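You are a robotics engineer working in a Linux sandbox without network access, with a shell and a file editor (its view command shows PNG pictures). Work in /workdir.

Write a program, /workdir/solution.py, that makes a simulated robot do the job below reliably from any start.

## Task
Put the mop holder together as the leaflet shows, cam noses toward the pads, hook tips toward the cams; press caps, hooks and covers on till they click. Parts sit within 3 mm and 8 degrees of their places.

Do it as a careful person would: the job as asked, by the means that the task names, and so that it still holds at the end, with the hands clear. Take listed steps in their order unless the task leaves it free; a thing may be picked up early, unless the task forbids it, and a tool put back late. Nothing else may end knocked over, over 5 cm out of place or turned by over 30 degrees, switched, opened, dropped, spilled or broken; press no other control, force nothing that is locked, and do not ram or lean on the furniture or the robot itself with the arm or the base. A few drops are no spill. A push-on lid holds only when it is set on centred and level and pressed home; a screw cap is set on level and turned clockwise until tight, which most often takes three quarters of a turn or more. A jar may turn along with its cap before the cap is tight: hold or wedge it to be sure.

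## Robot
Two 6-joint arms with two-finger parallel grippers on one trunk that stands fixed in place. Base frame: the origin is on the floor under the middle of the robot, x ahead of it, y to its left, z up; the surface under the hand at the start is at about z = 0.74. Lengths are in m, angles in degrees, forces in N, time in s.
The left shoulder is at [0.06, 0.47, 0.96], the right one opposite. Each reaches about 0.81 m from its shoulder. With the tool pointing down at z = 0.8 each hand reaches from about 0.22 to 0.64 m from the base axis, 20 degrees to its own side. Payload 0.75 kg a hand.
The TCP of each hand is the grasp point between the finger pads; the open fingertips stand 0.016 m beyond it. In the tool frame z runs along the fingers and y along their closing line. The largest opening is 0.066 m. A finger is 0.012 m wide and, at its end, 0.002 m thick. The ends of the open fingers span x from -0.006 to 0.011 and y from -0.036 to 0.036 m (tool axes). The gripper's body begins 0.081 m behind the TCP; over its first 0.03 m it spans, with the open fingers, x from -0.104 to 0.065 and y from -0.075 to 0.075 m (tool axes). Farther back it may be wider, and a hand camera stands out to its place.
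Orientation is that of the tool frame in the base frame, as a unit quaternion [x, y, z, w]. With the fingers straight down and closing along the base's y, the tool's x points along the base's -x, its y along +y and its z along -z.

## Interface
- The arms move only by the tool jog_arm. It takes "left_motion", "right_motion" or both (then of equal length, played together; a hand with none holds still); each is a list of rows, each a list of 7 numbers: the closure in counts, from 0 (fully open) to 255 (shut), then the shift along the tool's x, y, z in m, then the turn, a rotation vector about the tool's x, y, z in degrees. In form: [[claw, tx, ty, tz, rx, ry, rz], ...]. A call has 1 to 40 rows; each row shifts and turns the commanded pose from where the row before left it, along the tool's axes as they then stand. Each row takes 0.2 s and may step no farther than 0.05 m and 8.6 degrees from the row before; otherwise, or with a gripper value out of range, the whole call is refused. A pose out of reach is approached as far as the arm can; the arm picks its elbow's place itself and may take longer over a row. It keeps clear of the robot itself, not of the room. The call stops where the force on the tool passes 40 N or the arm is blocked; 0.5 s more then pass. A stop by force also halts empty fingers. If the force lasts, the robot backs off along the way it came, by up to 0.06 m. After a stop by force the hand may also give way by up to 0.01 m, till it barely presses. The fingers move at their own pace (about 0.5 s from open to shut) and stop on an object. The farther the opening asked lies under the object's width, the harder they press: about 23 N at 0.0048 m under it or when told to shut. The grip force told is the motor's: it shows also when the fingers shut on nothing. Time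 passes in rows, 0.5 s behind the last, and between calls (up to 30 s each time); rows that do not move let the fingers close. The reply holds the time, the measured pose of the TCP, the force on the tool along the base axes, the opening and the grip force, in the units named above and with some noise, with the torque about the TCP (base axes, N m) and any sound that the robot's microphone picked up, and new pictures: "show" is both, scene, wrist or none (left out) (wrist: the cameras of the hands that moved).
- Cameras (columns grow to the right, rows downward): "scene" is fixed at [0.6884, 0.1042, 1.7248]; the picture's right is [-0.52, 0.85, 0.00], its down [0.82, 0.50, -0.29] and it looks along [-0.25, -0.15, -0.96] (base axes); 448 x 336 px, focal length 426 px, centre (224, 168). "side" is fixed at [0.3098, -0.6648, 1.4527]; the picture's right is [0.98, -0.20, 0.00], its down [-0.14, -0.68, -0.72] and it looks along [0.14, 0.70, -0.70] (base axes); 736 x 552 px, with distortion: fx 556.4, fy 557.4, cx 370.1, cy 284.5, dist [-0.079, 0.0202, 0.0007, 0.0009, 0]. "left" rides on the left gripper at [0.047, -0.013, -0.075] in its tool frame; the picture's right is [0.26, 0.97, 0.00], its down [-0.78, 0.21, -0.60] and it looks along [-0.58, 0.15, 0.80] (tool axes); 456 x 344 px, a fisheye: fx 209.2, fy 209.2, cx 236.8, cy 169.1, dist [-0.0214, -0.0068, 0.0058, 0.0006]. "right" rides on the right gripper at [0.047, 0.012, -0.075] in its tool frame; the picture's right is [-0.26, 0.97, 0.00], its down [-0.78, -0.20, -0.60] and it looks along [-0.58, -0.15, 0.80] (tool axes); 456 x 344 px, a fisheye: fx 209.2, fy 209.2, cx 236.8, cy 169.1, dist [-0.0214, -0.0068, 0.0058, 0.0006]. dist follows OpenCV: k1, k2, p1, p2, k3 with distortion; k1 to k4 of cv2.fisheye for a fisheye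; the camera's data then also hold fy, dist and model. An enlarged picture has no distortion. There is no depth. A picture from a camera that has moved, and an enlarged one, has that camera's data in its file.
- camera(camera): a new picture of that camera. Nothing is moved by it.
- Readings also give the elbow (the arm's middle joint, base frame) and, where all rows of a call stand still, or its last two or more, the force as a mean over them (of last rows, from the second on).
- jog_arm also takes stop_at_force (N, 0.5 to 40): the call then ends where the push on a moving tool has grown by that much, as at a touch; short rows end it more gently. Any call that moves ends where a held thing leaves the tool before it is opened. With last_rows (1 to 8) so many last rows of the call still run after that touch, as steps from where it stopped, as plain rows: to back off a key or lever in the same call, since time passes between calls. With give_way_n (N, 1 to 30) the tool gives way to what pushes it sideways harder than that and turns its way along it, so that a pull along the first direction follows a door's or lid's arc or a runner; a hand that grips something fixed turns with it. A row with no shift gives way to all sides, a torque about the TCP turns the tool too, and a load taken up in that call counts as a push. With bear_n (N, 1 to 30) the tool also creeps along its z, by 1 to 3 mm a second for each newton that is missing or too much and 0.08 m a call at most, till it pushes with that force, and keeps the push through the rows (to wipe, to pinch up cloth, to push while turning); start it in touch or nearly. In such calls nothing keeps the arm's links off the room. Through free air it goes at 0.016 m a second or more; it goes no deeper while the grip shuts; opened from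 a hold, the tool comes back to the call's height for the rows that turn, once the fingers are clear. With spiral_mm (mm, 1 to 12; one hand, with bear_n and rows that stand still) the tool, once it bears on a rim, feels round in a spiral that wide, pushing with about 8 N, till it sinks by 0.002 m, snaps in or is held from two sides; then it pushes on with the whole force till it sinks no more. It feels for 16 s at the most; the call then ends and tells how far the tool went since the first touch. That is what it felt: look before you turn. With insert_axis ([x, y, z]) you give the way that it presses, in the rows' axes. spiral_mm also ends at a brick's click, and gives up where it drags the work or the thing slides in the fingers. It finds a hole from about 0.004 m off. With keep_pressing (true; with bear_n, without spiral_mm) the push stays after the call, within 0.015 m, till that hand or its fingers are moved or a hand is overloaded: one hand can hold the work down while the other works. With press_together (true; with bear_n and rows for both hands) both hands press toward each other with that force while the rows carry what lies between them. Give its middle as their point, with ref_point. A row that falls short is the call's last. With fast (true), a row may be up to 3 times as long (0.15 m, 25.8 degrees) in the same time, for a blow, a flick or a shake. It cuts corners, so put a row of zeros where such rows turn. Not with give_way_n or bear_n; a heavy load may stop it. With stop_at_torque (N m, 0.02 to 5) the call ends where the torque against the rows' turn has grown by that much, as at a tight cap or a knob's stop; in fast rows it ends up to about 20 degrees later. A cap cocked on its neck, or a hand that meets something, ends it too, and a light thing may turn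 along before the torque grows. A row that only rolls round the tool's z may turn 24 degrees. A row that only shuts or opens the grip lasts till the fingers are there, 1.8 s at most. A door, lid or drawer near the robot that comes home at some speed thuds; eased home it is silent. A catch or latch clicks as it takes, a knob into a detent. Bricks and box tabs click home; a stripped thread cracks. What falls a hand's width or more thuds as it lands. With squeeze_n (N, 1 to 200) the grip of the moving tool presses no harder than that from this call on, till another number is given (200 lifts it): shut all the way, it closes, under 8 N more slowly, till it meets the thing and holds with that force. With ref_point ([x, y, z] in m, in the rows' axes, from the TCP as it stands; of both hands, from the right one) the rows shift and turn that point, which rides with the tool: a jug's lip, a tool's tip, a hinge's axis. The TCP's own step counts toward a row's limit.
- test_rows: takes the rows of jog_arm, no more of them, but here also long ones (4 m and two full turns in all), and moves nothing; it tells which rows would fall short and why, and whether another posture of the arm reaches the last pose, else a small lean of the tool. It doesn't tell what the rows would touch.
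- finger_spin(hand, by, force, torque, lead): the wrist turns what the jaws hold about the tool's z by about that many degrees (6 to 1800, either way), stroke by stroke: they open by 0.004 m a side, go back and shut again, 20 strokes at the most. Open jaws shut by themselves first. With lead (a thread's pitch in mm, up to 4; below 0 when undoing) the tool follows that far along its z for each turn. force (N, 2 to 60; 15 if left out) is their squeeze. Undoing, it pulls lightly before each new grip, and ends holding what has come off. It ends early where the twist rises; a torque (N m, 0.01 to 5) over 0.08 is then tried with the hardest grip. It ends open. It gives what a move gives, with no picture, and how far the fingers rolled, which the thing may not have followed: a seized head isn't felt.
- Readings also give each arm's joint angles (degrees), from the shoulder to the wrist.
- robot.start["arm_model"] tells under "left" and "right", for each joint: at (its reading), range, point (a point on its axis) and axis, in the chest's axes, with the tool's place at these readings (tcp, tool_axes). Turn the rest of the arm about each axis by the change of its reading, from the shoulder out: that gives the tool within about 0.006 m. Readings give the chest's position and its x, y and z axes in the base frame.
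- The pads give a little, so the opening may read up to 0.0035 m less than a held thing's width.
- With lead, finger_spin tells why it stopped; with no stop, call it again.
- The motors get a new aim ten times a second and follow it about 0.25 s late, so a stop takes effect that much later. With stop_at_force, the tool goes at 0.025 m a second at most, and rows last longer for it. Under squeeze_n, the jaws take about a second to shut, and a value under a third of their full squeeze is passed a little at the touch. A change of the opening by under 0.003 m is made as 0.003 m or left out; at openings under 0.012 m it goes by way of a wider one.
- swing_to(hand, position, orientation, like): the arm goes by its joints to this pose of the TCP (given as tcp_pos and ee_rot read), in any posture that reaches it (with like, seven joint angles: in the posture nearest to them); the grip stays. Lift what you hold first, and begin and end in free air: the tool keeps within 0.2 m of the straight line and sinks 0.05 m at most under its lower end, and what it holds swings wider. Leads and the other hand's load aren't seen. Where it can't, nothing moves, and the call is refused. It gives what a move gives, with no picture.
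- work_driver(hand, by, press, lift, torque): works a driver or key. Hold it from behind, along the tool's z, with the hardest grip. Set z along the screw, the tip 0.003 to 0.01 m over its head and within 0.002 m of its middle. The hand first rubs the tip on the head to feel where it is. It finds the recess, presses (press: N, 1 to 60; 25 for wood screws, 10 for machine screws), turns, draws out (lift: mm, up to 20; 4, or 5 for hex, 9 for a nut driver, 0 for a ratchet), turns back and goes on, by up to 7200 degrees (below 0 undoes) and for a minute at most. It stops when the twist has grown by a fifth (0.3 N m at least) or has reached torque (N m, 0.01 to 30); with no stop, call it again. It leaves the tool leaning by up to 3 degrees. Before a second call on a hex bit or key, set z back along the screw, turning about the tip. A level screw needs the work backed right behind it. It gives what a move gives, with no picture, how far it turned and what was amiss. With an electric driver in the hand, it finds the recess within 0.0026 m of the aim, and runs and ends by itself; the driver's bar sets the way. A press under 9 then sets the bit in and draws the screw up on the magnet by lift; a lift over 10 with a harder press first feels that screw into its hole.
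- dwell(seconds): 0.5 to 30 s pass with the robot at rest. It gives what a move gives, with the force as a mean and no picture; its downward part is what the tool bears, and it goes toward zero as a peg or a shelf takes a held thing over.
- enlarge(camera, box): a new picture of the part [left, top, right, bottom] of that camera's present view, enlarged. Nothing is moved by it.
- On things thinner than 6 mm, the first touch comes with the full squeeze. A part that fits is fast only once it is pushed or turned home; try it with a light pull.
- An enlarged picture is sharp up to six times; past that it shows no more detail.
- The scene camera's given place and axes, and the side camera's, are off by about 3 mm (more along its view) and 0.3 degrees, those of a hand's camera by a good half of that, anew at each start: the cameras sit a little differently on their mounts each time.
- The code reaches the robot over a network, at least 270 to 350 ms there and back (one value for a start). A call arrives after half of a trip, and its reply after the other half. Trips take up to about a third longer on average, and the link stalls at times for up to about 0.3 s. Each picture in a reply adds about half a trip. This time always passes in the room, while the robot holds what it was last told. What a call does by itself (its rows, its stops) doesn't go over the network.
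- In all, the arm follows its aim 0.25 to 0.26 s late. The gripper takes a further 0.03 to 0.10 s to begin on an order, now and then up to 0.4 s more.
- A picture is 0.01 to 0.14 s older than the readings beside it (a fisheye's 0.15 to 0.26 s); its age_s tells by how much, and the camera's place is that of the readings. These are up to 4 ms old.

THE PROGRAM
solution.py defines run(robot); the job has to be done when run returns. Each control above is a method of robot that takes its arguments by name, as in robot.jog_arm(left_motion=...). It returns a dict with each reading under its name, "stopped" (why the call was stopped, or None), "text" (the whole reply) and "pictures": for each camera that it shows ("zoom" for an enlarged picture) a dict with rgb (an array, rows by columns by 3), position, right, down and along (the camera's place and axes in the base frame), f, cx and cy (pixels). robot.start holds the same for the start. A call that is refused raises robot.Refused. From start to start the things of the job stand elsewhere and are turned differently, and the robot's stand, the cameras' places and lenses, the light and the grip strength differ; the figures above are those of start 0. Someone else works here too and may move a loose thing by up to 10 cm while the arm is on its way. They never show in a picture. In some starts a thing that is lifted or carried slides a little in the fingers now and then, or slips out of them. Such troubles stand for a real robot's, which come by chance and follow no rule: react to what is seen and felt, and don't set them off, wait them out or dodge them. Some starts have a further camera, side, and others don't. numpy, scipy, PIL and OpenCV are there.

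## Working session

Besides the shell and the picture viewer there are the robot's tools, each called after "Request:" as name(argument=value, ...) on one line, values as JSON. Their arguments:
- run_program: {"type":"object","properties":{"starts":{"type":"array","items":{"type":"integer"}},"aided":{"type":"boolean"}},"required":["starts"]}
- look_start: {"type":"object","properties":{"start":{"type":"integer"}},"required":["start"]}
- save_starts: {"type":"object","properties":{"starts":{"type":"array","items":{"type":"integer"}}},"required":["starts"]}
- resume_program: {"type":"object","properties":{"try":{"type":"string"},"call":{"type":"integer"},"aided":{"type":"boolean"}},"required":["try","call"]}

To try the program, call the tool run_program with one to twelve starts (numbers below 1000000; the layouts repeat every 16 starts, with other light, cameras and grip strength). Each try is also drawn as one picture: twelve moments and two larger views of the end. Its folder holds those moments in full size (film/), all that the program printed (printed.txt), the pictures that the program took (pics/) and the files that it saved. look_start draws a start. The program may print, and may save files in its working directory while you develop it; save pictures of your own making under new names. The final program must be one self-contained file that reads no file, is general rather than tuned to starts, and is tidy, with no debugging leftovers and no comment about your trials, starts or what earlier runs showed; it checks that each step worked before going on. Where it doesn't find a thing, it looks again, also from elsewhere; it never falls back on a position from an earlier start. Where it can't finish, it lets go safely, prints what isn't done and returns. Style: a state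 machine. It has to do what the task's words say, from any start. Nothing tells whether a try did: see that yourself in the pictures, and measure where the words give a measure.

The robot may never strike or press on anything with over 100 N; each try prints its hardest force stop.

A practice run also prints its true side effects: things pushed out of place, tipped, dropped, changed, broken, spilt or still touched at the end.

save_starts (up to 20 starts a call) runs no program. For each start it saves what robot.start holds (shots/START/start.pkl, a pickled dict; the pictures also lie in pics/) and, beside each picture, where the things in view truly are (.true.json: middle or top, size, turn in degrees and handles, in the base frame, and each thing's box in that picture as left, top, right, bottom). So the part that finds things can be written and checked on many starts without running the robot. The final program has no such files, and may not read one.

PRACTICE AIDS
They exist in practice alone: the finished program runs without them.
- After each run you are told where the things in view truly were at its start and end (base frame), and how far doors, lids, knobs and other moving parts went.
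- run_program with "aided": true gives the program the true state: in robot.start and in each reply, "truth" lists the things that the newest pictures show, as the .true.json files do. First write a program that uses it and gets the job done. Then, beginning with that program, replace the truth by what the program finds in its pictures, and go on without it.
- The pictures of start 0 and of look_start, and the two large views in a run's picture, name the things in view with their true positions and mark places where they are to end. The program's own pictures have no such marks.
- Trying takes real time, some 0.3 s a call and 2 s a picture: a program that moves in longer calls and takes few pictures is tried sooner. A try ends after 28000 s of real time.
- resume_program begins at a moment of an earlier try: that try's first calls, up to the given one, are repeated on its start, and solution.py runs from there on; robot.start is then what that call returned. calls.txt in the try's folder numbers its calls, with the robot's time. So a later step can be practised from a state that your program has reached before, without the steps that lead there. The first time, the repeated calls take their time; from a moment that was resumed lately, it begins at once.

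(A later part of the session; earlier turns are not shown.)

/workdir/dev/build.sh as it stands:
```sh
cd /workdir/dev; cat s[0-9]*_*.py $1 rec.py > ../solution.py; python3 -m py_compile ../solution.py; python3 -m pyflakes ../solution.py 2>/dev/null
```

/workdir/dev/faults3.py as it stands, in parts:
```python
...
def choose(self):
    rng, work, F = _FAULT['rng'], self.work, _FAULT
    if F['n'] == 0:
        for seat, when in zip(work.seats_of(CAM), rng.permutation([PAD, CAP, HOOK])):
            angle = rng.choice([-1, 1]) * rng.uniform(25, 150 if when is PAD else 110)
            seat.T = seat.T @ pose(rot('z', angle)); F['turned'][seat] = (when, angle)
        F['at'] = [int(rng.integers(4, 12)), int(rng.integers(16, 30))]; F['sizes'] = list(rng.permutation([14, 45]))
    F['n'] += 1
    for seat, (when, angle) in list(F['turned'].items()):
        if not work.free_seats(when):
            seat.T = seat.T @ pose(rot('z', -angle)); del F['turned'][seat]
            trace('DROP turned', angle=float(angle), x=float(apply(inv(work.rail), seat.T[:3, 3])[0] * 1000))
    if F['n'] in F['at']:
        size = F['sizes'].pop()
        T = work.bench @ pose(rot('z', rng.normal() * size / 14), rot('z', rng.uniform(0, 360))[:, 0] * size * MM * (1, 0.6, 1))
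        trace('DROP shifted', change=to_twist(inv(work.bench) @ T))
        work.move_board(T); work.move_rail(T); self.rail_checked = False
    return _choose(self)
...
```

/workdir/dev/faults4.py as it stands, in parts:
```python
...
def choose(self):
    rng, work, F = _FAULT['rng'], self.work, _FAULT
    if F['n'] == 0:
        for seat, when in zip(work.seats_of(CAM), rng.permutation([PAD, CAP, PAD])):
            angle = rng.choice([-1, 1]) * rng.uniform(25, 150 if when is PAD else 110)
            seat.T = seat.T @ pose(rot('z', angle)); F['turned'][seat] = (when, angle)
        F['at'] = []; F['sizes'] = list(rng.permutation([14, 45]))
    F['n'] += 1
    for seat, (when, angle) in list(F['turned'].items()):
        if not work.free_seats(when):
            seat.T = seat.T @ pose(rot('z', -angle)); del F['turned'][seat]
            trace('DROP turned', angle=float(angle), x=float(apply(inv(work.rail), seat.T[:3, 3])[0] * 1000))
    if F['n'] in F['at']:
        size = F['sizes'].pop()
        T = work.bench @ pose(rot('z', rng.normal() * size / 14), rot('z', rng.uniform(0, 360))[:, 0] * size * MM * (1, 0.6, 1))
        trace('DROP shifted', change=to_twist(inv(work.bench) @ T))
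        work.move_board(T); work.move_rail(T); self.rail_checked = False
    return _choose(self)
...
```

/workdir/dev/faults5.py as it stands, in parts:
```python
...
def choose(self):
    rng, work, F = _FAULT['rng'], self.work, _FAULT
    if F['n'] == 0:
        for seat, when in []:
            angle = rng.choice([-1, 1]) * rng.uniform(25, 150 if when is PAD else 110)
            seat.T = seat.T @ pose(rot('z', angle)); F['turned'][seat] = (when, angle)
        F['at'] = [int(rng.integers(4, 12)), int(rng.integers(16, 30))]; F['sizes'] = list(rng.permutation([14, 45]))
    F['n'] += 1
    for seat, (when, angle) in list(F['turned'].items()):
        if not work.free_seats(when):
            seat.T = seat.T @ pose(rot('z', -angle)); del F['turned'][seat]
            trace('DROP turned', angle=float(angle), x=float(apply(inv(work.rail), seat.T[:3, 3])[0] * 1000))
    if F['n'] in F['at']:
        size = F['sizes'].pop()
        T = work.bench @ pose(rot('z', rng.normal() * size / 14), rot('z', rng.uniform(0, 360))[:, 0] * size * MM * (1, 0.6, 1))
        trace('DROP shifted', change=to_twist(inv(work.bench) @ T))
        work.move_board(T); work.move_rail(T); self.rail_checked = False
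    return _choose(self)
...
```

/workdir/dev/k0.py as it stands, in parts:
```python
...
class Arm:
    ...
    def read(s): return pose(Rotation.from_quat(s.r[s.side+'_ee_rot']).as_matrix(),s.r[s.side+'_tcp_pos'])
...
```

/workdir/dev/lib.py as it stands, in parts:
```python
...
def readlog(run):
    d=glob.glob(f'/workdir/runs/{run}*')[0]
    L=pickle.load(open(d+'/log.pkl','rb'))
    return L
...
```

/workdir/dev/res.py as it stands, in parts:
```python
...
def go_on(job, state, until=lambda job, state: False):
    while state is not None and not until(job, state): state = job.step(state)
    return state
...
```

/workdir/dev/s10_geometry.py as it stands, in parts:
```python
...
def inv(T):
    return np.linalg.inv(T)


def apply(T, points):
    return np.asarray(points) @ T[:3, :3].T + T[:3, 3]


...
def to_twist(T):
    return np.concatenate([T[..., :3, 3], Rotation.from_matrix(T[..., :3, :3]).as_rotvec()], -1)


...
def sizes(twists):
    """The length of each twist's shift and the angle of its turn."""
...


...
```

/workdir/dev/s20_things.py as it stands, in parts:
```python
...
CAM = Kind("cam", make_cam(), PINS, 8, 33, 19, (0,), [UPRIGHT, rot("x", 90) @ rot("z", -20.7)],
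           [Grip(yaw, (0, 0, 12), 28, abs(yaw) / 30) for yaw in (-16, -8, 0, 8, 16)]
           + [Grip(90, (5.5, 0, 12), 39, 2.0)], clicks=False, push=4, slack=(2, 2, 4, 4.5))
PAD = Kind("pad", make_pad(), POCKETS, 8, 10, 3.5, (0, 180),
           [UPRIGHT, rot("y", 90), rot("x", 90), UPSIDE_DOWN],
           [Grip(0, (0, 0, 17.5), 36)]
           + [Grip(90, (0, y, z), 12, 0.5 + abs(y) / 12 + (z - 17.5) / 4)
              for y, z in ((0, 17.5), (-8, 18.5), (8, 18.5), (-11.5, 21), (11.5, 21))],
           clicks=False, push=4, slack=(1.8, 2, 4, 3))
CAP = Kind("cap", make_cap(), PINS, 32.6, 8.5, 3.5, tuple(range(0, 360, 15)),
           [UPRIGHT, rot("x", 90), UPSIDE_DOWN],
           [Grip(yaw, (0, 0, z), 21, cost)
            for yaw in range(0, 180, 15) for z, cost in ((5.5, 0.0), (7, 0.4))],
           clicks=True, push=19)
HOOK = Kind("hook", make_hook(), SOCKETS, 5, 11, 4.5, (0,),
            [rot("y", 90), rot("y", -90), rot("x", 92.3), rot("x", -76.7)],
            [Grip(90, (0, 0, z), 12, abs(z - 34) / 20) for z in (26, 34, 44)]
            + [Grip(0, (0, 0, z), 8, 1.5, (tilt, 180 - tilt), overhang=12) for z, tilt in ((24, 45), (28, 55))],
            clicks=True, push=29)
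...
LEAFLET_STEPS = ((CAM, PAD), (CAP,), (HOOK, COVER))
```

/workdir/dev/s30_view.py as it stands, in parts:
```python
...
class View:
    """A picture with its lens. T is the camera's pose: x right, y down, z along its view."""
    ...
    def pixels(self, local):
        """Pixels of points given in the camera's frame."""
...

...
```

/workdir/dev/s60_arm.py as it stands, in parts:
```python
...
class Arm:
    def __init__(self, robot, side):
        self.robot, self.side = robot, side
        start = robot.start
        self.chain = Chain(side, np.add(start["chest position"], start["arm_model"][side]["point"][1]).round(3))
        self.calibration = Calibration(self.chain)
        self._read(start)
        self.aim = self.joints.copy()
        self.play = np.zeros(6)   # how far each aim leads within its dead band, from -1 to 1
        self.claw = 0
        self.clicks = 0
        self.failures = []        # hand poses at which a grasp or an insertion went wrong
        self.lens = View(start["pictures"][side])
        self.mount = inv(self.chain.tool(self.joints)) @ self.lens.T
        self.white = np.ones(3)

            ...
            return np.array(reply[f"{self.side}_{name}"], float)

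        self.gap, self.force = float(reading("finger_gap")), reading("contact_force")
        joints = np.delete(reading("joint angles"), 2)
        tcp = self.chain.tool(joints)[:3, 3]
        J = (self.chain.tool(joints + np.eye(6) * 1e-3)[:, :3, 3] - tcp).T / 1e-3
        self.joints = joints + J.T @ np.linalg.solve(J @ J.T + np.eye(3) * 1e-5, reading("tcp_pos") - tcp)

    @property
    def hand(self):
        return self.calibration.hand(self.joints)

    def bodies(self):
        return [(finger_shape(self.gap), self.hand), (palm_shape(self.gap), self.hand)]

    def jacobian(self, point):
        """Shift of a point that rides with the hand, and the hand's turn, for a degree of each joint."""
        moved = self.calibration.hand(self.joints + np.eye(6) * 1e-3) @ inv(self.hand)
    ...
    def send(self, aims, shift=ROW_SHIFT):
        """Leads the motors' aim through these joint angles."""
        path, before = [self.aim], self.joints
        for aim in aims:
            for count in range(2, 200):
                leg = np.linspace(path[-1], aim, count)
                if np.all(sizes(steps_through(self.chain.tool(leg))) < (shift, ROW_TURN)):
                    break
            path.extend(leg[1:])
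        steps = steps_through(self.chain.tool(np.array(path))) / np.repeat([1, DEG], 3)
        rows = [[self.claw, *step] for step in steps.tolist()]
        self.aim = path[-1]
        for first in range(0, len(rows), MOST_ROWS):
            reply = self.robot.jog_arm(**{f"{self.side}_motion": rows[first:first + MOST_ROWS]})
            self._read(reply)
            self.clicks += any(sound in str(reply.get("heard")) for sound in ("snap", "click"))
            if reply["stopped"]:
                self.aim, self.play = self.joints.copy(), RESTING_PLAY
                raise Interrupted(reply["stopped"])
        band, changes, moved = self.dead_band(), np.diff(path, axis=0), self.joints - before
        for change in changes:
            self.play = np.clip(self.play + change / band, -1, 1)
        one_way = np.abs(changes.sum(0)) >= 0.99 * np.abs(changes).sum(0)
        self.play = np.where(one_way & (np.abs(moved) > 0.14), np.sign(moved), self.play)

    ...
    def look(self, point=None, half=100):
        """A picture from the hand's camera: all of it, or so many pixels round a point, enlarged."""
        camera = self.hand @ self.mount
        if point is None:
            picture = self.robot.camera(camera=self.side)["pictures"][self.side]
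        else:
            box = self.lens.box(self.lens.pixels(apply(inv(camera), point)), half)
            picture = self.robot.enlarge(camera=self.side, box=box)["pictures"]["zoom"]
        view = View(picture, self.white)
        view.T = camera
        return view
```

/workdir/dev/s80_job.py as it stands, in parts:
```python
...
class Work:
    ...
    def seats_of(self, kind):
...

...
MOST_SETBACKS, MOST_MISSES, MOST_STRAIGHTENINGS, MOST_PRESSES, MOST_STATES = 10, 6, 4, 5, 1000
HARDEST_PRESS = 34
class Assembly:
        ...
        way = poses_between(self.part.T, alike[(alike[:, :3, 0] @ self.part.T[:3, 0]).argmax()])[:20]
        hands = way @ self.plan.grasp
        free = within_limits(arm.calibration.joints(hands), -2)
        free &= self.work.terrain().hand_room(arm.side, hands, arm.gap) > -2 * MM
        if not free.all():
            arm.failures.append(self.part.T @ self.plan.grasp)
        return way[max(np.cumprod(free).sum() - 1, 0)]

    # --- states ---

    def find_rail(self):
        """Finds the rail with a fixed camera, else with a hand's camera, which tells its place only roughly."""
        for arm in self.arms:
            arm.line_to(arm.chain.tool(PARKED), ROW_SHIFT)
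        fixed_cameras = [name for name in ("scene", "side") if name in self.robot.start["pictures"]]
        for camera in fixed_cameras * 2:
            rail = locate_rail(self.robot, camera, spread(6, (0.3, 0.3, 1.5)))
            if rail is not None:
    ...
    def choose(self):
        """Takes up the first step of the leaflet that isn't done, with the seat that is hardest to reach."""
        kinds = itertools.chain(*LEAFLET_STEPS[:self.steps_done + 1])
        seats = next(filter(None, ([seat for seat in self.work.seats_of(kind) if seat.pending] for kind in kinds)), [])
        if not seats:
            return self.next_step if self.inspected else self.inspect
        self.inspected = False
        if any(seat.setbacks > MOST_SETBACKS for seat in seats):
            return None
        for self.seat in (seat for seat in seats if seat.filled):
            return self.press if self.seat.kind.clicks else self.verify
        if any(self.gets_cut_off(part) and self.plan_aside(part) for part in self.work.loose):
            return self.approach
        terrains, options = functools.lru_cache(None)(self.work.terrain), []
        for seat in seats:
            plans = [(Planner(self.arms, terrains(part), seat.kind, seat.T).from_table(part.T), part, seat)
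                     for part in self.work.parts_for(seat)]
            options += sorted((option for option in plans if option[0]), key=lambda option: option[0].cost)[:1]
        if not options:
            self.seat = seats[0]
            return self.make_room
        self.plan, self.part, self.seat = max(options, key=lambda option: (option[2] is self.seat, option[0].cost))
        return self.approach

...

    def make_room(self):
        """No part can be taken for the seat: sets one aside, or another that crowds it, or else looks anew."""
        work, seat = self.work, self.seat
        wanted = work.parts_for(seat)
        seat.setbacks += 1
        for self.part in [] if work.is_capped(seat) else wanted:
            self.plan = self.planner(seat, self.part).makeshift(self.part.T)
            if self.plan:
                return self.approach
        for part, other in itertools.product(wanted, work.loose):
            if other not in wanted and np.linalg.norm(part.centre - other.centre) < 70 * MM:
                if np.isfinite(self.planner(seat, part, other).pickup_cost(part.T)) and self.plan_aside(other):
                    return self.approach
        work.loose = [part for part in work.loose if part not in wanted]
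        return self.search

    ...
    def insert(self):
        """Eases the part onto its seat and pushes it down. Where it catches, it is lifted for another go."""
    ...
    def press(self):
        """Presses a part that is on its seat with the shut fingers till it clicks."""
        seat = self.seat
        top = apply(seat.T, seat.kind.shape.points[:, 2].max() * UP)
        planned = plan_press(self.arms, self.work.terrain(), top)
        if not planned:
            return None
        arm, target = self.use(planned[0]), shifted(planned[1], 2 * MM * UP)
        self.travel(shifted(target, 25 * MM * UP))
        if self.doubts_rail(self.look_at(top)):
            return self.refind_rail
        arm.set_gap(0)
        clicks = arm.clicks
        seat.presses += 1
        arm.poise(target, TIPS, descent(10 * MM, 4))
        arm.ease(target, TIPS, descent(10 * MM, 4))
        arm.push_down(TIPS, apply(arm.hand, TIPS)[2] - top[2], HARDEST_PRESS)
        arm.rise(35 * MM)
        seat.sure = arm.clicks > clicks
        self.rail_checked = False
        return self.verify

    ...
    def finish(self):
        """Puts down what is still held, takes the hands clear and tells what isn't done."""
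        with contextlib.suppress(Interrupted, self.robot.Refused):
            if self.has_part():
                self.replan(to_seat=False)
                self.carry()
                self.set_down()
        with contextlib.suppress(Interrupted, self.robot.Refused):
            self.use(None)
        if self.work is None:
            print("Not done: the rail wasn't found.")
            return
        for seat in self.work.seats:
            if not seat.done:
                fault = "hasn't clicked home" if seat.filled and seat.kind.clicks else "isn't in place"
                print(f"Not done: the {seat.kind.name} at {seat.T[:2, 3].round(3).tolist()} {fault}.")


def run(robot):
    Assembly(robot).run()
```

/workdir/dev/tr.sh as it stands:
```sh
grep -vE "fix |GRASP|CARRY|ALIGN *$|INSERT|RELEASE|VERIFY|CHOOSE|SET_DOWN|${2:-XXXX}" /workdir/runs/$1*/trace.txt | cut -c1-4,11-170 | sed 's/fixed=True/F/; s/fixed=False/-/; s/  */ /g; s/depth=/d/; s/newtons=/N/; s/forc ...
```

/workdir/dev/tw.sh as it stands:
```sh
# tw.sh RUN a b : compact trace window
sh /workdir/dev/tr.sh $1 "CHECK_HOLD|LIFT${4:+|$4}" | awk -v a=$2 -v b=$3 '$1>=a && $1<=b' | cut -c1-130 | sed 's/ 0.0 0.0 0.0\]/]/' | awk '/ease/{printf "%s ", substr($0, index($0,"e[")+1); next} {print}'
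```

```bash
cd /workdir/runs; grep -h "HEARD" */trace.txt | sed 's/.*HEARD //; s/ STOP.*//' | sort | uniq -c | sort -rn; grep -n "pop" */trace.txt; grep -B3 -A3 "^ *807\b" 030_start247/calls.txt | cut -c1-300; cd ../dev; python3 - <<'EOF'
from lib import *
L=readlog('030_start247')
for e in L:
    if e['tag']=='call' and e['call'] in (531,532,533,806,807,808): print(e['call'],e['kw'],'\n',[l for l in e['r']['text'].split('\n') if not l.startswith(('right','chest'))])
EOF
```

```text
    634 snap
     27 None
      1 thud, thud
      1 snap, pop
030_start247/trace.txt:691: 807 1315s     HEARD snap, pop STOP None
804 1310.7 s jog_arm
805 1312.2 s jog_arm
806 1313.4 s jog_arm
807 1314.8 s jog_arm
808 1316.7 s jog_arm
809 1318.1 s jog_arm
810 1319.8 s jog_arm
531 {'left_motion': [[255, -0.0002454494252695505, -4.826649386679982e-05, 0.00233367471691992, 0.5669087476234062, 0.22896973620013364, 0.10200847916992165]]} 
 ['clock: 873.1', 'left_tcp_pos: [0.5282, 0.1555, 0.8042]', 'left_ee_rot: [0.79, 0.607, 0.079, -0.035]', 'left_contact_force: [-13.4, 9.6, 0.6]', 'left_torque: [-0.13, -0.25, -0.03]', 'left_finger_gap: 0.0194', 'left_finger_force: 33.2', 'left_joint angles: [37.3, 55.0, 0.0, 51.0, -10.2, 75.8, -65.0]', 'left_elbow: [0.282, 0.3001, 1.0832]', "left joints allow a turn about the tool's z of: [110.0, -240.0]"]
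532 {'left_motion': [[255, -0.00020015588581528965, -0.0019062500343902666, 0.004778690004029418, 0.388268056407465, 0.11727917623013223, 0.029603814396495964], [255, -0.00018997793289809994, -0.001918511861972061, 0.004773380663201876, 0.3883781393179437, 0.11736293437120406, 0.02897455176054727], [255, -0.00017975983173662557, -0.0019307299469761285, 0.004767977264798495, 0.3884863473112707, 0.1174514208306111, 0.028343734576301696]]} 
 ['clock: 874.5', 'left_tcp_pos: [0.5285, 0.1557, 0.8001]', 'left_ee_rot: [0.79, 0.607, 0.08, -0.036]', 'left_contact_force: [0.3, -0.2, 8.3]', 'left_torque: [0.14, 0.15, 0.07]', 'left_finger_gap: 0.0194', 'left_finger_force: 32.7', 'left_joint angles: [37.4, 55.4, 0.0, 51.0, -10.3, 75.4, -64.9]', 'left_elbow: [0.283, 0.3, 1.082]', "left joints allow a turn about the tool's z of: [110.0, -240.0]", 'heard: snap']
533 {'left_motion': [[255, -6.761217945960851e-05, 0.003288010013585141, -0.004977385589891026, -0.7292013380501688, -0.12351803164190937, -0.0774736730392036], [255, -5.457430298949628e-05, 0.0032972985070914285, -0.00498092076260348, -0.7289580251662487, -0.12331695826752395, -0.07991483397958533]]} 
 ['clock: 875.9', 'left_tcp_pos: [0.5284, 0.1556, 0.8002]', 'left_ee_rot: [0.79, 0.607, 0.079, -0.037]', 'left_contact_force: [-12.1, 9.3, 2.6]', 'left_torque: [-0.03, -0.07, -0.04]', 'left_finger_gap: 0.0194', 'left_finger_force: 32.4', 'left_joint angles: [37.4, 55.5, 0.0, 50.8, -10.3, 75.7, -64.8]', 'left_elbow: [0.2831, 0.2988, 1.0811]', "left joints allow a turn about the tool's z of: [110.0, -240.0]"]
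806 {'left_motion': [[255, 0.001984836760071662, 6.839956415205517e-05, 0.0032674049717656972, -0.008212366361476589, 0.44906250872642156, -0.0037869375423844475], [255, 0.001981037297373922, 6.822760766922453e-05, 0.003265101303414286, -0.008187374165442938, 0.4490629638609665, -0.0037883392906188093]]} 
 ['clock: 1313.4', 'left_tcp_pos: [0.5158, 0.2069, 0.7889]', 'left_ee_rot: [0.252, 0.967, -0.007, 0.024]', 'left_contact_force: [1.3, 0.5, 14.3]', 'left_torque: [0.04, 0.21, 0.03]', 'left_finger_gap: 0.0', 'left_finger_force: 25.6', 'left_joint angles: [30.0, 44.6, 0.0, 74.1, 0.0, 58.5, 0.8]', 'left_elbow: [0.2789, 0.3441, 1.1319]', "left joints allow a turn about the tool's z of: [170.0, -170.0]"]
807 {'left_motion': [[255, 0.001977244785423382, 6.805445235175123e-05, 0.0032627865934492517, -0.008162382460997918, 0.44906341925485993, -0.0037895333107871767], [255, 0.00197345925664566, 6.788010775532483e-05, 0.003260460862386405, -0.008137392876619867, 0.44906387487967014, -0.0037905196137283255]]} 
 ['clock: 1314.8', 'left_tcp_pos: [0.5157, 0.2062, 0.788]', 'left_ee_rot: [0.252, 0.967, -0.007, 0.025]', 'left_contact_force: [0.2, -0.1, 18.2]', 'left_torque: [-0.03, -0.02, -0.03]', 'left_finger_gap: 0.0', 'left_finger_force: 25.4', 'left_joint angles: [30.1, 44.6, 0.0, 74.1, 0.0, 58.3, 0.8]', 'left_elbow: [0.279, 0.3429, 1.1321]', "left joints allow a turn about the tool's z of: [170.0, -170.0]", 'heard: snap, pop']
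808 {'left_motion': [[255, -0.003199183987579346, -0.00035418542245690965, -0.004183732560532283, -0.022892265637539985, -0.673515545310518, 0.018236760311793332], [255, -0.0032096184218340373, -0.00035612609638752124, -0.004188526586082375, -0.02199402355460285, -0.6735563680425005, 0.017876265509033894], [255, -0.003220089368253576, -0.0003580407869915314, -0.0041932600659341235, -0.021096172822078492, -0.6735962117683268, 0.017509662779090936], [255, -0.0032305964525817243, -0.00035992922253469395, -0.004197932684288808, -0.02019878928127595, -0.6736350686836092, 0.017136952523364907], [255, -0.003241139299223539, -0.00036179113420387043, -0.004202544127772545, -0.019301948789950136, -0.6736729311491231, 0.01675813603484678]]} 
 ['clock: 1316.7', 'left_tcp_pos: [0.5164, 0.2054, 0.7883]', 'left_ee_rot: [0.252, 0.967, -0.006, 0.023]', 'left_contact_force: [-11.0, 6.5, 3.0]', 'left_torque: [-0.02, -0.14, -0.07]', 'left_finger_gap: 0.0', 'left_finger_force: 25.8', 'left_joint angles: [30.1, 45.0, 0.0, 73.3, -0.1, 59.1, 0.9]', 'left_elbow: [0.28, 0.342, 1.13]', "left joints allow a turn about the tool's z of: [170.0, -170.0]"]
```

```bash
cd /workdir/dev; cat rp.py; grep -l _restore *.py; S=400 H=60 python3 show.py 030_start247 816 850 321 327
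```

```text
# rp.py RUN a b : solution.py replaying calls a+1..b, printing truth after each
from lib import *
L=readlog(sys.argv[1]);a,b=map(int,sys.argv[2:4])
C=[(e['call'],e['name'],e['kw']) for e in L if e['tag']=='call' and a<e['call']<=b]
open('/workdir/solution.py','w').write(f'''
C={C!r}
def run(robot):
    last=None
    for c,n,kw in C:
        if n=='jog_arm': kw=dict(kw,show='wrist')
        r=getattr(robot,n)(**kw);t=r.get('truth') or []
        o='; '.join('%s %s y%.0f t%.0f'%(x['name'].split()[-1],[round(v*1000) for v in x['centre']],x['yaw'],x['tilt']) for x in t if x['name'] in('grip cam','holder rail'))
        print(c,r.get('clock'),o if o!=last else 'same',r.get('heard'),bool(r.get('stopped')));last=o
''')
rec.py
res.py
```

View /tmp/a.png

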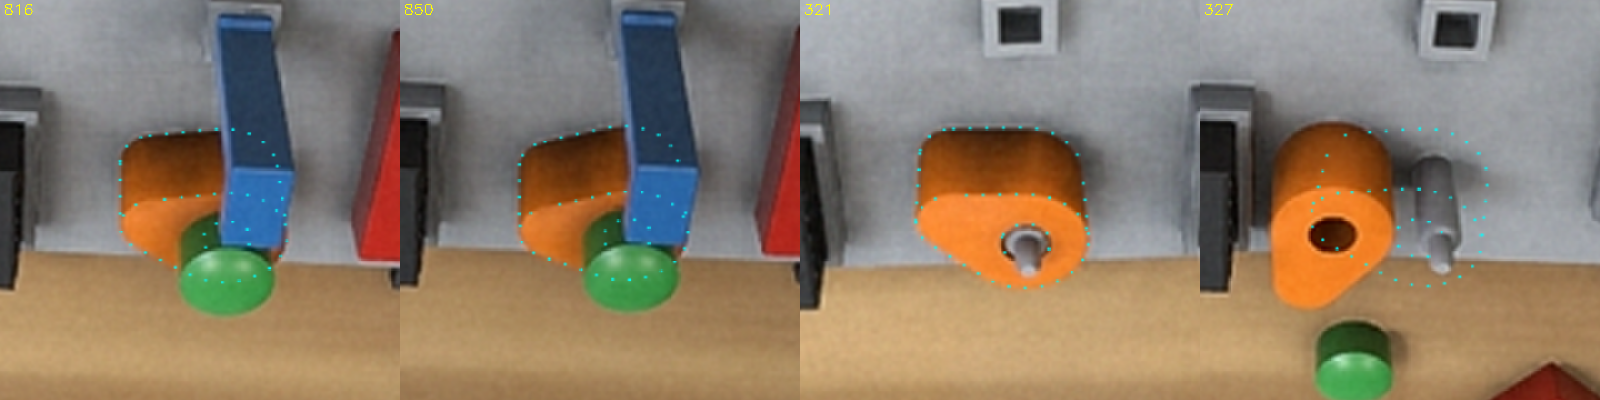

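```bash
cd /workdir/dev; cat res.py; python3 - <<'EOF'
s=open('s60_arm.py').read()
s=s.replace("""        self.clicks = 0
""","""        self.clicks = self.pops = 0   # heard as catches took, and as they came undone
""")
s=s.replace("""            self.clicks += any(sound in str(reply.get("heard")) for sound in ("snap", "click"))
""","""            self._listen(reply)
""")
s=s.replace("""    @property
    def hand(self):""","""    def _listen(self, reply):
        heard = str(reply.get("heard"))
        self.clicks += heard.count("snap") + heard.count("click")
        self.pops += heard.count("pop")

    @property
    def hand(self):""")
old=s[s.index("        if point is None:\n            picture"):s.index("        view.T = camera")]
new='''        if point is None:
            reply, name = self.robot.camera(camera=self.side), self.side
        else:
            box = self.lens.box(self.lens.pixels(apply(inv(camera), point)), half)
            reply, name = self.robot.enlarge(camera=self.side, box=box), "zoom"
        self._listen(reply)
        view = View(reply["pictures"][name], self.white)
'''
s=s.replace(old,new)
open('s60_arm.py','w').write(s)
EOF
python3 - <<'EOF'
import sys; sys.path.insert(0,'/workdir/dev')
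from lib import *
L=readlog('030_start247')
e=[e for e in L if e['tag']=='call' and e['name']=='enlarge'][-1];print(e['r'].keys(), e['r']['text'][:600])
EOF
```

```text
# res.py RUN call [experiment.py] : solution.py that restores the state at that call; experiment(job, state) or go on
import sys,pickle,glob,os
d=glob.glob(f'/workdir/runs/{sys.argv[1]}*')[0];c=int(sys.argv[2])
S=[e for e in pickle.load(open(d+'/log.pkl','rb')) if e['tag']=='snap' and e['call']==c]
e=S[0 if os.environ.get('FIRST') else -1];print([x['state'] for x in S])
os.system('sh /workdir/dev/build.sh')
x=open(sys.argv[3]).read() if len(sys.argv)>3 else ''
open('/workdir/solution.py','a').write('''
def go_on(job, state, until=lambda job, state: False):
    while state is not None and not until(job, state): state = job.step(state)
    return state
def experiment(job, state):
    go_on(job, state); job.finish()
'''+x+f'''
def _run(robot):
    job, state = _restore({e["text"]!r}, robot)
    _STATE['call'] = {c}
    experiment(job, getattr(job, state))
''')
dict_keys(['stopped', 'text', '1.87 times; it has an f, cx and cy of its own', 'pictures']) 1.87 times; it has an f, cx and cy of its own
```

```bash
cd /workdir/dev; cp bak30/s60_arm.py s60_arm.py; python3 - <<'EOF'
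s=open('s60_arm.py').read()
s=s.replace("""        self.clicks = 0
""","""        self.clicks = 0           # heard as catches took
        self.pops = 0             # and as they came undone
""")
s=s.replace("""            self.clicks += any(sound in str(reply.get("heard")) for sound in ("snap", "click"))
""","""            heard = str(reply.get("heard"))
            self.clicks += heard.count("snap") + heard.count("click")
            self.pops += heard.count("pop")
""")
open('s60_arm.py','w').write(s)
s=open('s80_job.py').read()
s=s.replace('''    # --- states ---
''','''    def may_have_popped(self):
        """The seats whose parts have clicked home, if one of them has since been heard to come undone."""
        clicked = [seat for seat in self.work.seats if seat.kind.clicks and seat.sure]
        return clicked if len(clicked) > sum(arm.clicks - arm.pops for arm in self.arms) else []

    # --- states ---
''')
s=s.replace('''        kinds = itertools.chain(*LEAFLET_STEPS[:self.steps_done + 1])
''','''        suspects = [seat for seat in self.may_have_popped() if seat.presses < MOST_PRESSES]
        if suspects:
            self.seat = min(suspects, key=lambda seat: seat.presses + 10 * sizes(to_twist(inv(seat.T) @ self.arm.hand))[0])
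            self.inspected = False
            return self.press
        kinds = itertools.chain(*LEAFLET_STEPS[:self.steps_done + 1])
''')
s=s.replace("seat.presses + 10 * sizes(to_twist(inv(seat.T) @ self.arm.hand))[0])","seat.presses + 10 * np.linalg.norm((seat.T - self.arm.hand)[:2, 3]))")
s=s.replace('''        seat.sure = arm.clicks > clicks
        self.rail_checked = False''','''        seat.sure |= arm.clicks > clicks
        self.rail_checked = False''')
s=s.replace("- top[2], HARDEST_PRESS)","- top[2], min(19 + 5 * seat.presses, HARDEST_PRESS))")
s=s.replace('''                print(f"Not done: the {seat.kind.name} at {seat.T[:2, 3].round(3).tolist()} {fault}.")
''','''                print(f"Not done: the {seat.kind.name} at {seat.T[:2, 3].round(3).tolist()} {fault}.")
        if self.may_have_popped():
            print("Not done: a part was heard to pop off its catch and hasn't clicked home again.")
''')
open('s80_job.py','w').write(s)
EOF
awk 'length>120' s[0-9]*_*.py | grep -v "trace("
```

```text
            self.seat = min(suspects, key=lambda seat: seat.presses + 10 * np.linalg.norm((seat.T - self.arm.hand)[:2, 3]))
```

```bash
cd /workdir/dev; python3 - <<'EOF'
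s=open('s80_job.py').read()
a=s.index("        suspects = [seat for seat in self.may_have_popped()");b=s.index("        kinds = itertools.chain(*LEAFLET_STEPS")
s=s[:a]+'''        if any(seat.presses < MOST_PRESSES for seat in self.may_have_popped()):
            return self.seek_popped
'''+s[b:]
s=s.replace('''    def make_room(self):''','''    def seek_popped(self):
        """Only its click tells which part has come undone, so they are pressed in turn, the nearest first."""
        self.seat = min(self.may_have_popped(),
                        key=lambda seat: (seat.presses, np.linalg.norm((seat.T - self.arm.hand)[:2, 3])))
        self.inspected = False
        return self.press

    def make_room(self):''')
s=s.replace('''        if not planned:
            return None
        arm, target = self.use''','''        if not planned:
            seat.presses = MOST_PRESSES
            return self.choose
        arm, target = self.use''')
open('s80_job.py','w').write(s)
open('x4.py','w').write('''
def experiment(job, state):
    for arm in job.arms: arm.pops = int(arm.side == 'left')
    go_on(job, state); job.finish()
''')
EOF
python3 res.py 030_start247 812 x4.py
```

```text
['choose', 'inspect']
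```

Request:
resume_program(try="030_start247", call=812, aided=true)

```text
start 247: the program ran to its end; ended at 1586 s after 166 calls; force stops 0; side effects: none; picture: runs/031_start247/film.png
truly, at the start (base frame, m): grip cam middle [0.414, 0.318, 0.761], turned -76.0 degrees; grip pad middle [0.342, 0.036, 0.763], turned 174.0 degrees; grip cam middle [0.545, 0.28, 0.761], turned 105.0 degrees; grip pad middle [0.378, -0.331, 0.763], turned 94.0 degrees; grip cam middle [0.476, 0.391, 0.761], turned 140.0 degrees; grip pad middle [0.594, -0.284, 0.763], turned 108.0 degrees; cam cap middle [0.597, 0.338, 0.756], turned 24.0 degrees; cam cap middle [0.482, 0.451, 0.756], turned 117.0 degrees; cam cap middle [0.603, 0.15, 0.756], turned -8.0 degrees; tool hook middle [0.42, -0.135, 0.782], turned -90.0 degrees; tool hook middle [0.42, -0.195, 0.782], turned -90.0 degrees; tool hook middle [0.42, -0.255, 0.782], turned -90.0 degrees; screw cover middle [0.634, 0.219, 0.756], turned 138.0 degrees; screw cover middle [0.304, -0.173, 0.755], turned 38.0 degrees; mop holder work board middle [0.485, 0.045, 0.751], turned -90.0 degrees; holder rail middle [0.515, 0.045, 0.769], turned -90.0 degrees
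truly, at the end (base frame, m): grip cam middle [0.531, -0.041, 0.769], turned -91.0 degrees; grip pad middle [0.529, 0.011, 0.771], turned 90.0 degrees; grip cam middle [0.531, 0.159, 0.769], turned -93.0 degrees; grip pad middle [0.528, 0.111, 0.771], turned 90.0 degrees; grip cam middle [0.531, 0.058, 0.769], turned -89.0 degrees; grip pad middle [0.529, -0.089, 0.771], turned 90.0 degrees; cam cap middle [0.531, -0.036, 0.789], turned 42.0 degrees; cam cap middle [0.531, 0.164, 0.789], turned 89.0 degrees; cam cap middle [0.531, 0.064, 0.789], turned -11.0 degrees; tool hook middle [0.49, 0.064, 0.785], turned -90.0 degrees; tool hook middle [0.49, -0.036, 0.785], turned -89.0 degrees; tool hook middle [0.49, 0.164, 0.785], turned -90.0 degrees; screw cover middle [0.514, 0.211, 0.765], turned 90.0 degrees; screw cover middle [0.515, -0.123, 0.765], turned 90.0 degrees; folded blue t-shirt middle [0.43, -0.51, 0.771], turned -89.0 degrees; folded blue t-shirt middle [0.44, -0.506, 0.75], turned -91.0 degrees
```

```bash
cd /workdir/dev; sh tw.sh 031_start247 800 1000 | grep -v "fix\|saw" | cut -c1-160; cat ../runs/031_start247/printed.txt
```

```text
 812 INSPECT 
 816 review kind=cam o0.82 s0.97 v0.53 misfit=[0.4 0.1 0.2 9.4] rival=0.04
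 816 BAD SEAT kind=cam
 816 review kind=cam o0.76 s0.97 v0.47 misfit=[0.4 0.6 0.3 0.2] rival=00
 822 review kind=cam o0.82 s0.94 v0.48 misfit=[0.2 0.1 0.4 0.5] rival=0.01
 822 SEEK_POPPED 
 822 PRESS 
[-0.5 -0.5 -0.5] [0.3 -0.1 0.8] [0.4 -1.1 -1.3] [0.6 -0.1 0.5]  834 push N4 height=-0.1 f[3.3 5.7 13.5]
 835 push N9 height=-0.2 f[3.4 4.9 18.2]
 836 push N14 height=-0.2 f[-0.4 -0.9 21.2]
 837 push N19 height=-0.2 f[-0.8 -0.6 23.7]
 838 push N24 height=-0.3 f[-0.4 0.4 30.5]
 843 SEEK_POPPED 
 843 PRESS 
[0.3 -1.2 -1.2] [0.4 0.7 1.6] [-0.3 0.2 0.2] [0.2 0.4 0.3]  855 push N4 height=0.1 f[-7.9 -8.0 8.9]
 856 push N9 height=0.0 f[-4.1 -2.9 14.5]
 857 push N14 height=-0.1 f[-1.7 -1.2 20.3]
 858 push N19 height=-0.2 f[2.2 2.8 26.7]
 859 push N24 height=-0.3 f[-5.2 -3.1 32.2]
 864 SEEK_POPPED 
 864 PRESS 
[0.3 1.3 -3.3] [0.6 1.8 -1.7] [0.8 0.6 -0.4] [0.4 0.5 -0.6]  878 push N4 height=-0.8 f[3.7 -2.3 7.7]
 879 push N9 height=-1.1 f[6.5 -5.4 16.0]
 880 push N14 height=-1.2 f[10.2 -7.9 18.3]
 881 push N19 height=-1.2 f[9.5 -8.9 25.9]
 882 push N24 height=-1.2 f[4.2 -4.1 26.0]
 887 SEEK_POPPED 
 887 PRESS 
[-2.9 -0.3 -2.7] [-1.6 -1.1 -3.1] [0.6 0.7 -0.2] [0.3 0.6 0.5]  899 push N4 height=-0.4 f[10.0 -8.1 11.7]
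 900 push N9 height=-0.5 f[2.9 -3.1 14.6]
 901 push N14 height=-0.5 f[11.8 -11.7 17.6]
 902 push N19 height=-0.6 f[4.9 -6.4 21.8]
 903 push N24 height=-0.7 f[7.6 -6.6 27.4]
 908 SEEK_POPPED 
 908 PRESS 
[-1.3 -0.7 -2.6] [-1.0 -0.4 -2.1] [-1.0 0.6 -0.1] [-0.4 0.5 0.3]  919 push N4 height=-0.4 f[-5.9 3.2 9.6]
 920 push N9 height=-0.5 f[2.8 -1.2 17.8]
 921 push N14 height=-0.7 f[0.3 -0.5 23.0]
 922 push N19 height=-0.8 f[2.1 -1.9 27.7]
 923 push N24 height=-1.0 f[3.6 -3.2 32.0]
 928 SEEK_POPPED 
 928 PRESS 
[0.1 1.6 -2.4] [0.1 1.6 -1.3] [0.3 0.2 -0.3] [0.1 0.2 -0.4]  939 push N4 height=-0.1 f[-0.2 0.1 8.9]
 940 HEARD snap STOP None
 940 push N9 height=-1.0 f[0.7 -0.4 13.3]
 945 APPROACH cam at [-115 15 20.] -> -120 left c7.0 w39 tilt 0>0 q[34 55 55 -0 69 35.]
[-0.5 -1.3 -2.7] [-1.0 0.1 -1.8] [0 -0.2 -0.2] [-0.7 0.7 -0.1]  955 at e[0.0 -0.1 -1.1 0.4 -0.6 -0.1]
 956 grip g36.0 width=39.0
 956 STRAIGHTEN 
 965 review kind=cam o0.83 s0.93 v0.61 misfit=[0.2 0.7 0.4 3.1] rival=0.01
 965 INSPECT 
 969 review kind=cam o0.84 s0.90 v0.53 misfit=[0.2 0.3 0.3 1.4] rival=0.03
 969 review kind=cam o0.75 s0.86 v0.49 misfit=[0.4 0.6 0.2 0.2] rival=0.04
 975 review kind=cam o0.82 s0.94 v0.46 misfit=[0.1 0.0 0.2 0.3] rival=0.01
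 975 NEXT_STEP 
```

```bash
cd /workdir/dev; sh tw.sh 030_start240 40 300 | grep "APPROACH\|MISS\| in \|push\|hover\|review" | sed 's/^\[.*\]  *\([0-9]* in\)/\1/' | cut -c1-110 | head -50; echo; sh tw.sh 030_start242 865 900 | cut -c1-150;  echo; sh tw.sh 030_start249 405 490 | grep -v "held\|push" | cut -c1-150
```

```text
 40 APPROACH cap at [-114 73 7.] -> -120 STOPOVER left c13.3 w21 tilt 25>25 q[59 51 69 -1 34 4.]
 43 hover o0.95 s0.88 v0.98 c[-0.7 0.1 0.7 0.1 -0.3 -3.8] F
 68 APPROACH cam at [-238 -30 11.] -> 80 STOPOVER left c10.3 w28 tilt 0>0 q[ 55 53 60 2 65 -47.]
 71 hover o0.97 s0.93 v0.95 c[0.0 -0.4 0.4 -0.1 0.0 0.4] F
 95 APPROACH cam at [ -60 -140 12.] -> 80 right c5.3 w28 tilt 5>5 q[ 34 59 47 5 73 -59.]
 101 hover o0.99 s0.97 v0.99 c[4.4 -3.8 0.6 -0.2 0.1 -0.2] -
126 in e[0.2 0.4 -0.5 -0.2 0.3 -0.1]
 127 push N0 height=14.4 f[0.1 0.5 4.0]
 128 push N0 height=6.5 f[-3.1 -2.5 4.3]
 129 push N4 height=0.4 f[-0.7 -1.6 7.1]
 135 review kind=cam o0.96 s0.99 v0.91 misfit=[0.9 0.5 0.2 0.7] rival=0.01
 135 APPROACH cam at [-279 -113 11.] -> -20 left c10.4 w28 tilt 35>35 q[ 41 63 46 28 42 -50.]
 141 hover o0.99 s1.00 v0.94 c[1.0 1.2 0.5 -0.1 0.0 0.5] F
166 in e[0.4 2.1 5.5 -0.3 0 -0.1]
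 166 MISS 
180 in e[0.3 0.8 5.5 0.2 -0.9 -0.7]
 180 MISS 
194 in e[0.2 0.2 0.2 -0.2 -0.4 -0.6]
 195 push N0 height=13.5 f[-9.3 9.5 2.8]
 196 push N0 height=12.9 f[-12.8 12.7 11.4]
 197 MISS 
211 in e[-1.0 0 -1.2 0.0 0.4 0.1]
 212 push N0 height=13.5 f[-14.5 13.7 5.3]
 213 push N0 height=13.1 f[-18.0 17.0 11.5]
 214 MISS 
228 in e[-0.1 1.9 5.8 -2.2 3.8 0]
 228 MISS 
242 in e[1.4 1.0 5.0 0.5 -0.1 0.2]
 242 MISS 
 258 APPROACH cam at [-40 -90 12.] -> -20 right c9.3 w39 tilt 25>25 q[ 48 61 46 -21 59 55.]
 264 hover o0.99 s1.00 v0.95 c[-1.2 -0.3 1.1 0.1 0.1 -1.0] F
290 in e[0 0.1 -0.3 -0.6 0.3 -0.5]
 291 push N0 height=14.4 f[0.3 1.5 3.4]
 292 push N0 height=7.0 f[-1.1 -0.6 3.5]
 293 push N4 height=0.3 f[-1.4 0.4 8.9]
 299 review kind=cam o0.98 s0.99 v0.91 misfit=[0.5 0.0 0.4 0.6] rival=0.00
 299 APPROACH cam at [-299 -48 12.] -> -120 left c6.4 w28 tilt -15>-15 q[ 37 59 49 14 61 128.]

 865 down e[0.5 -0.1 0.6 -0.5 -0.4 0.3]
 868 APPROACH cover at [ -0 -140 7.] -> 167 right c6.1 w58 tilt 0>0 q[ 25 56 53 4 71 -60.]
 874 saw parts=[('cover', -1, -141, 8)]
 874 hover o0.99 s0.92 v1.00 c[0.1 1.6 0.7 0.2 -1.3 0.2] -
[-1.8 -0.5 -3.0] [-1.2 -0.6 -1.2] [-0.7 -0.6 -0.5] [0.7 -0.1 0.3]  881 at e[-0.5 0.3 0.0 0.0 -0.8 0.3]
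 882 grip g0.0 width=58.0
 882 RECOVER 
 886 saw parts=[('cover', -51, -166, 8)]
 886 SEARCH 
 886 APPROACH cover at [ -51 -166 8.] -> 167 right c6.2 w58 tilt 5>5 q[ 23 54 57 8 67 -64.]
 889 saw parts=[('cover', -52, -167, 8)]
 889 hover o0.99 s1.00 v0.99 c[0.6 1.1 -0.1 -0.6 0.4 -0.2] -
[1.0 1.6 2.9] [0.3 0.4 2.7] [-0.3 0.5 0] [0.1 0.6 -0.5]  898 at e[-0.8 -0.3 -0.1 0.1 0.4 0]
 899 grip g57.2 width=58.0

 405 HEARD snap STOP None
 411 APPROACH cap at [-382 -61 7.] -> -120 left c5.1 w21 tilt -0>0 q[35 44 72 2 64 -5.]
 414 saw parts=[('cap', -382, -60, 8)]
 414 hover o0.89 s0.88 v0.98 c[0.6 0.6 1.5 0 0 -5.5] -
[-0.8 0.9 0.9] [-1.0 0.6 -0.1] [0.5 -1.0 -0.7] [0.7 -0.1 0]  421 at e[-0.6 0.1 -0.1 -0.3 -0.2 0.7]
 422 grip g0.0 width=21.0
 422 RECOVER 
 426 saw parts=[('cap', -309, -101, 7)]
 426 SEARCH 
 426 APPROACH cap at [-309 -101 7.] -> -120 left c5.0 w21 tilt -0>0 q[35 44 72 2 64 -5.]
 429 saw parts=[('cap', -309, -101, 8)]
 429 hover o0.94 s0.94 v0.99 c[-0.3 -0.4 0.7 0.0 0 -1.5] -
[0.1 0.3 -0.1] [1.5 0.3 0.4] [-0.8 0.2 -0.3] [0.4 0.1 -0.3]  436 at e[-0.1 0.4 0.0 -0.3 0.0 0]
 437 grip g19.7 width=21.0
[-1.4 0.5 -2.7] [-1.2 0.6 -1.0] [0.0 -0.2 -0.5] [0.5 -0.8 -0.3] [-0.1 -0.3 0.1] [0.1 0.8 0.0] [0.3 0 0.2]  453 in e[0.5 -0.2 -0.1 -0.3 -0.2 -0.2]
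 456 HEARD snap STOP None
 462 INSPECT 
 465 review kind=cam o0.86 s0.95 v0.75 misfit=[0.5 0.1 0.6 5.5] rival=0.02
 465 BAD SEAT kind=cam
 465 review kind=cam o0.85 s0.94 v0.72 misfit=[0.3 0.4 0.3 6.0] rival=01
 465 BAD SEAT kind=cam
 471 review kind=cam o0.85 s1.00 v0.75 misfit=[0.4 0.0 0.6 3.2] rival=0.00
 471 APPROACH cam at [-15 17 20.] -> -20 left c5.2 w28 tilt 5>5 q[ 42 58 49 6 70 -45.]
[0.7 0.4 0.4] [2.8 -1.3 4.4] [1.3 -0.3 1.6] [-0.7 -0.9 0.7]  485 at e[0.6 -0.2 0.5 0.2 0.4 -0.1]
 486 grip g25.8 width=28.0
 486 STRAIGHTEN 
```

```bash
cd /workdir/dev; python3 - <<'EOF'
s=open('faults3.py').read()
s=s.replace("    if F['n'] == 0:\n","    if F['n'] == 0:\n        cams = rng.random() < 0.6\n")
s=s.replace("zip(work.seats_of(CAM), rng.permutation([PAD, CAP, HOOK])):","zip(rng.permutation(work.seats_of(CAM)), [PAD, CAP] if cams else []):")
s=s.replace("F['at'] = [int(rng.integers(4, 12)), int(rng.integers(16, 30))]","F['at'] = [] if cams else [int(rng.integers(4, 12)), int(rng.integers(16, 24))]").replace("[14, 45]","[14, 30]")
open('faults4.py','w').write(s)
EOF
rm faults5.py; sh build.sh faults4.py; tail -3 faults4.py
```

```text
        work.move_board(T); work.move_rail(T); self.rail_checked = False
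    return _choose(self)
Assembly.choose = choose
```

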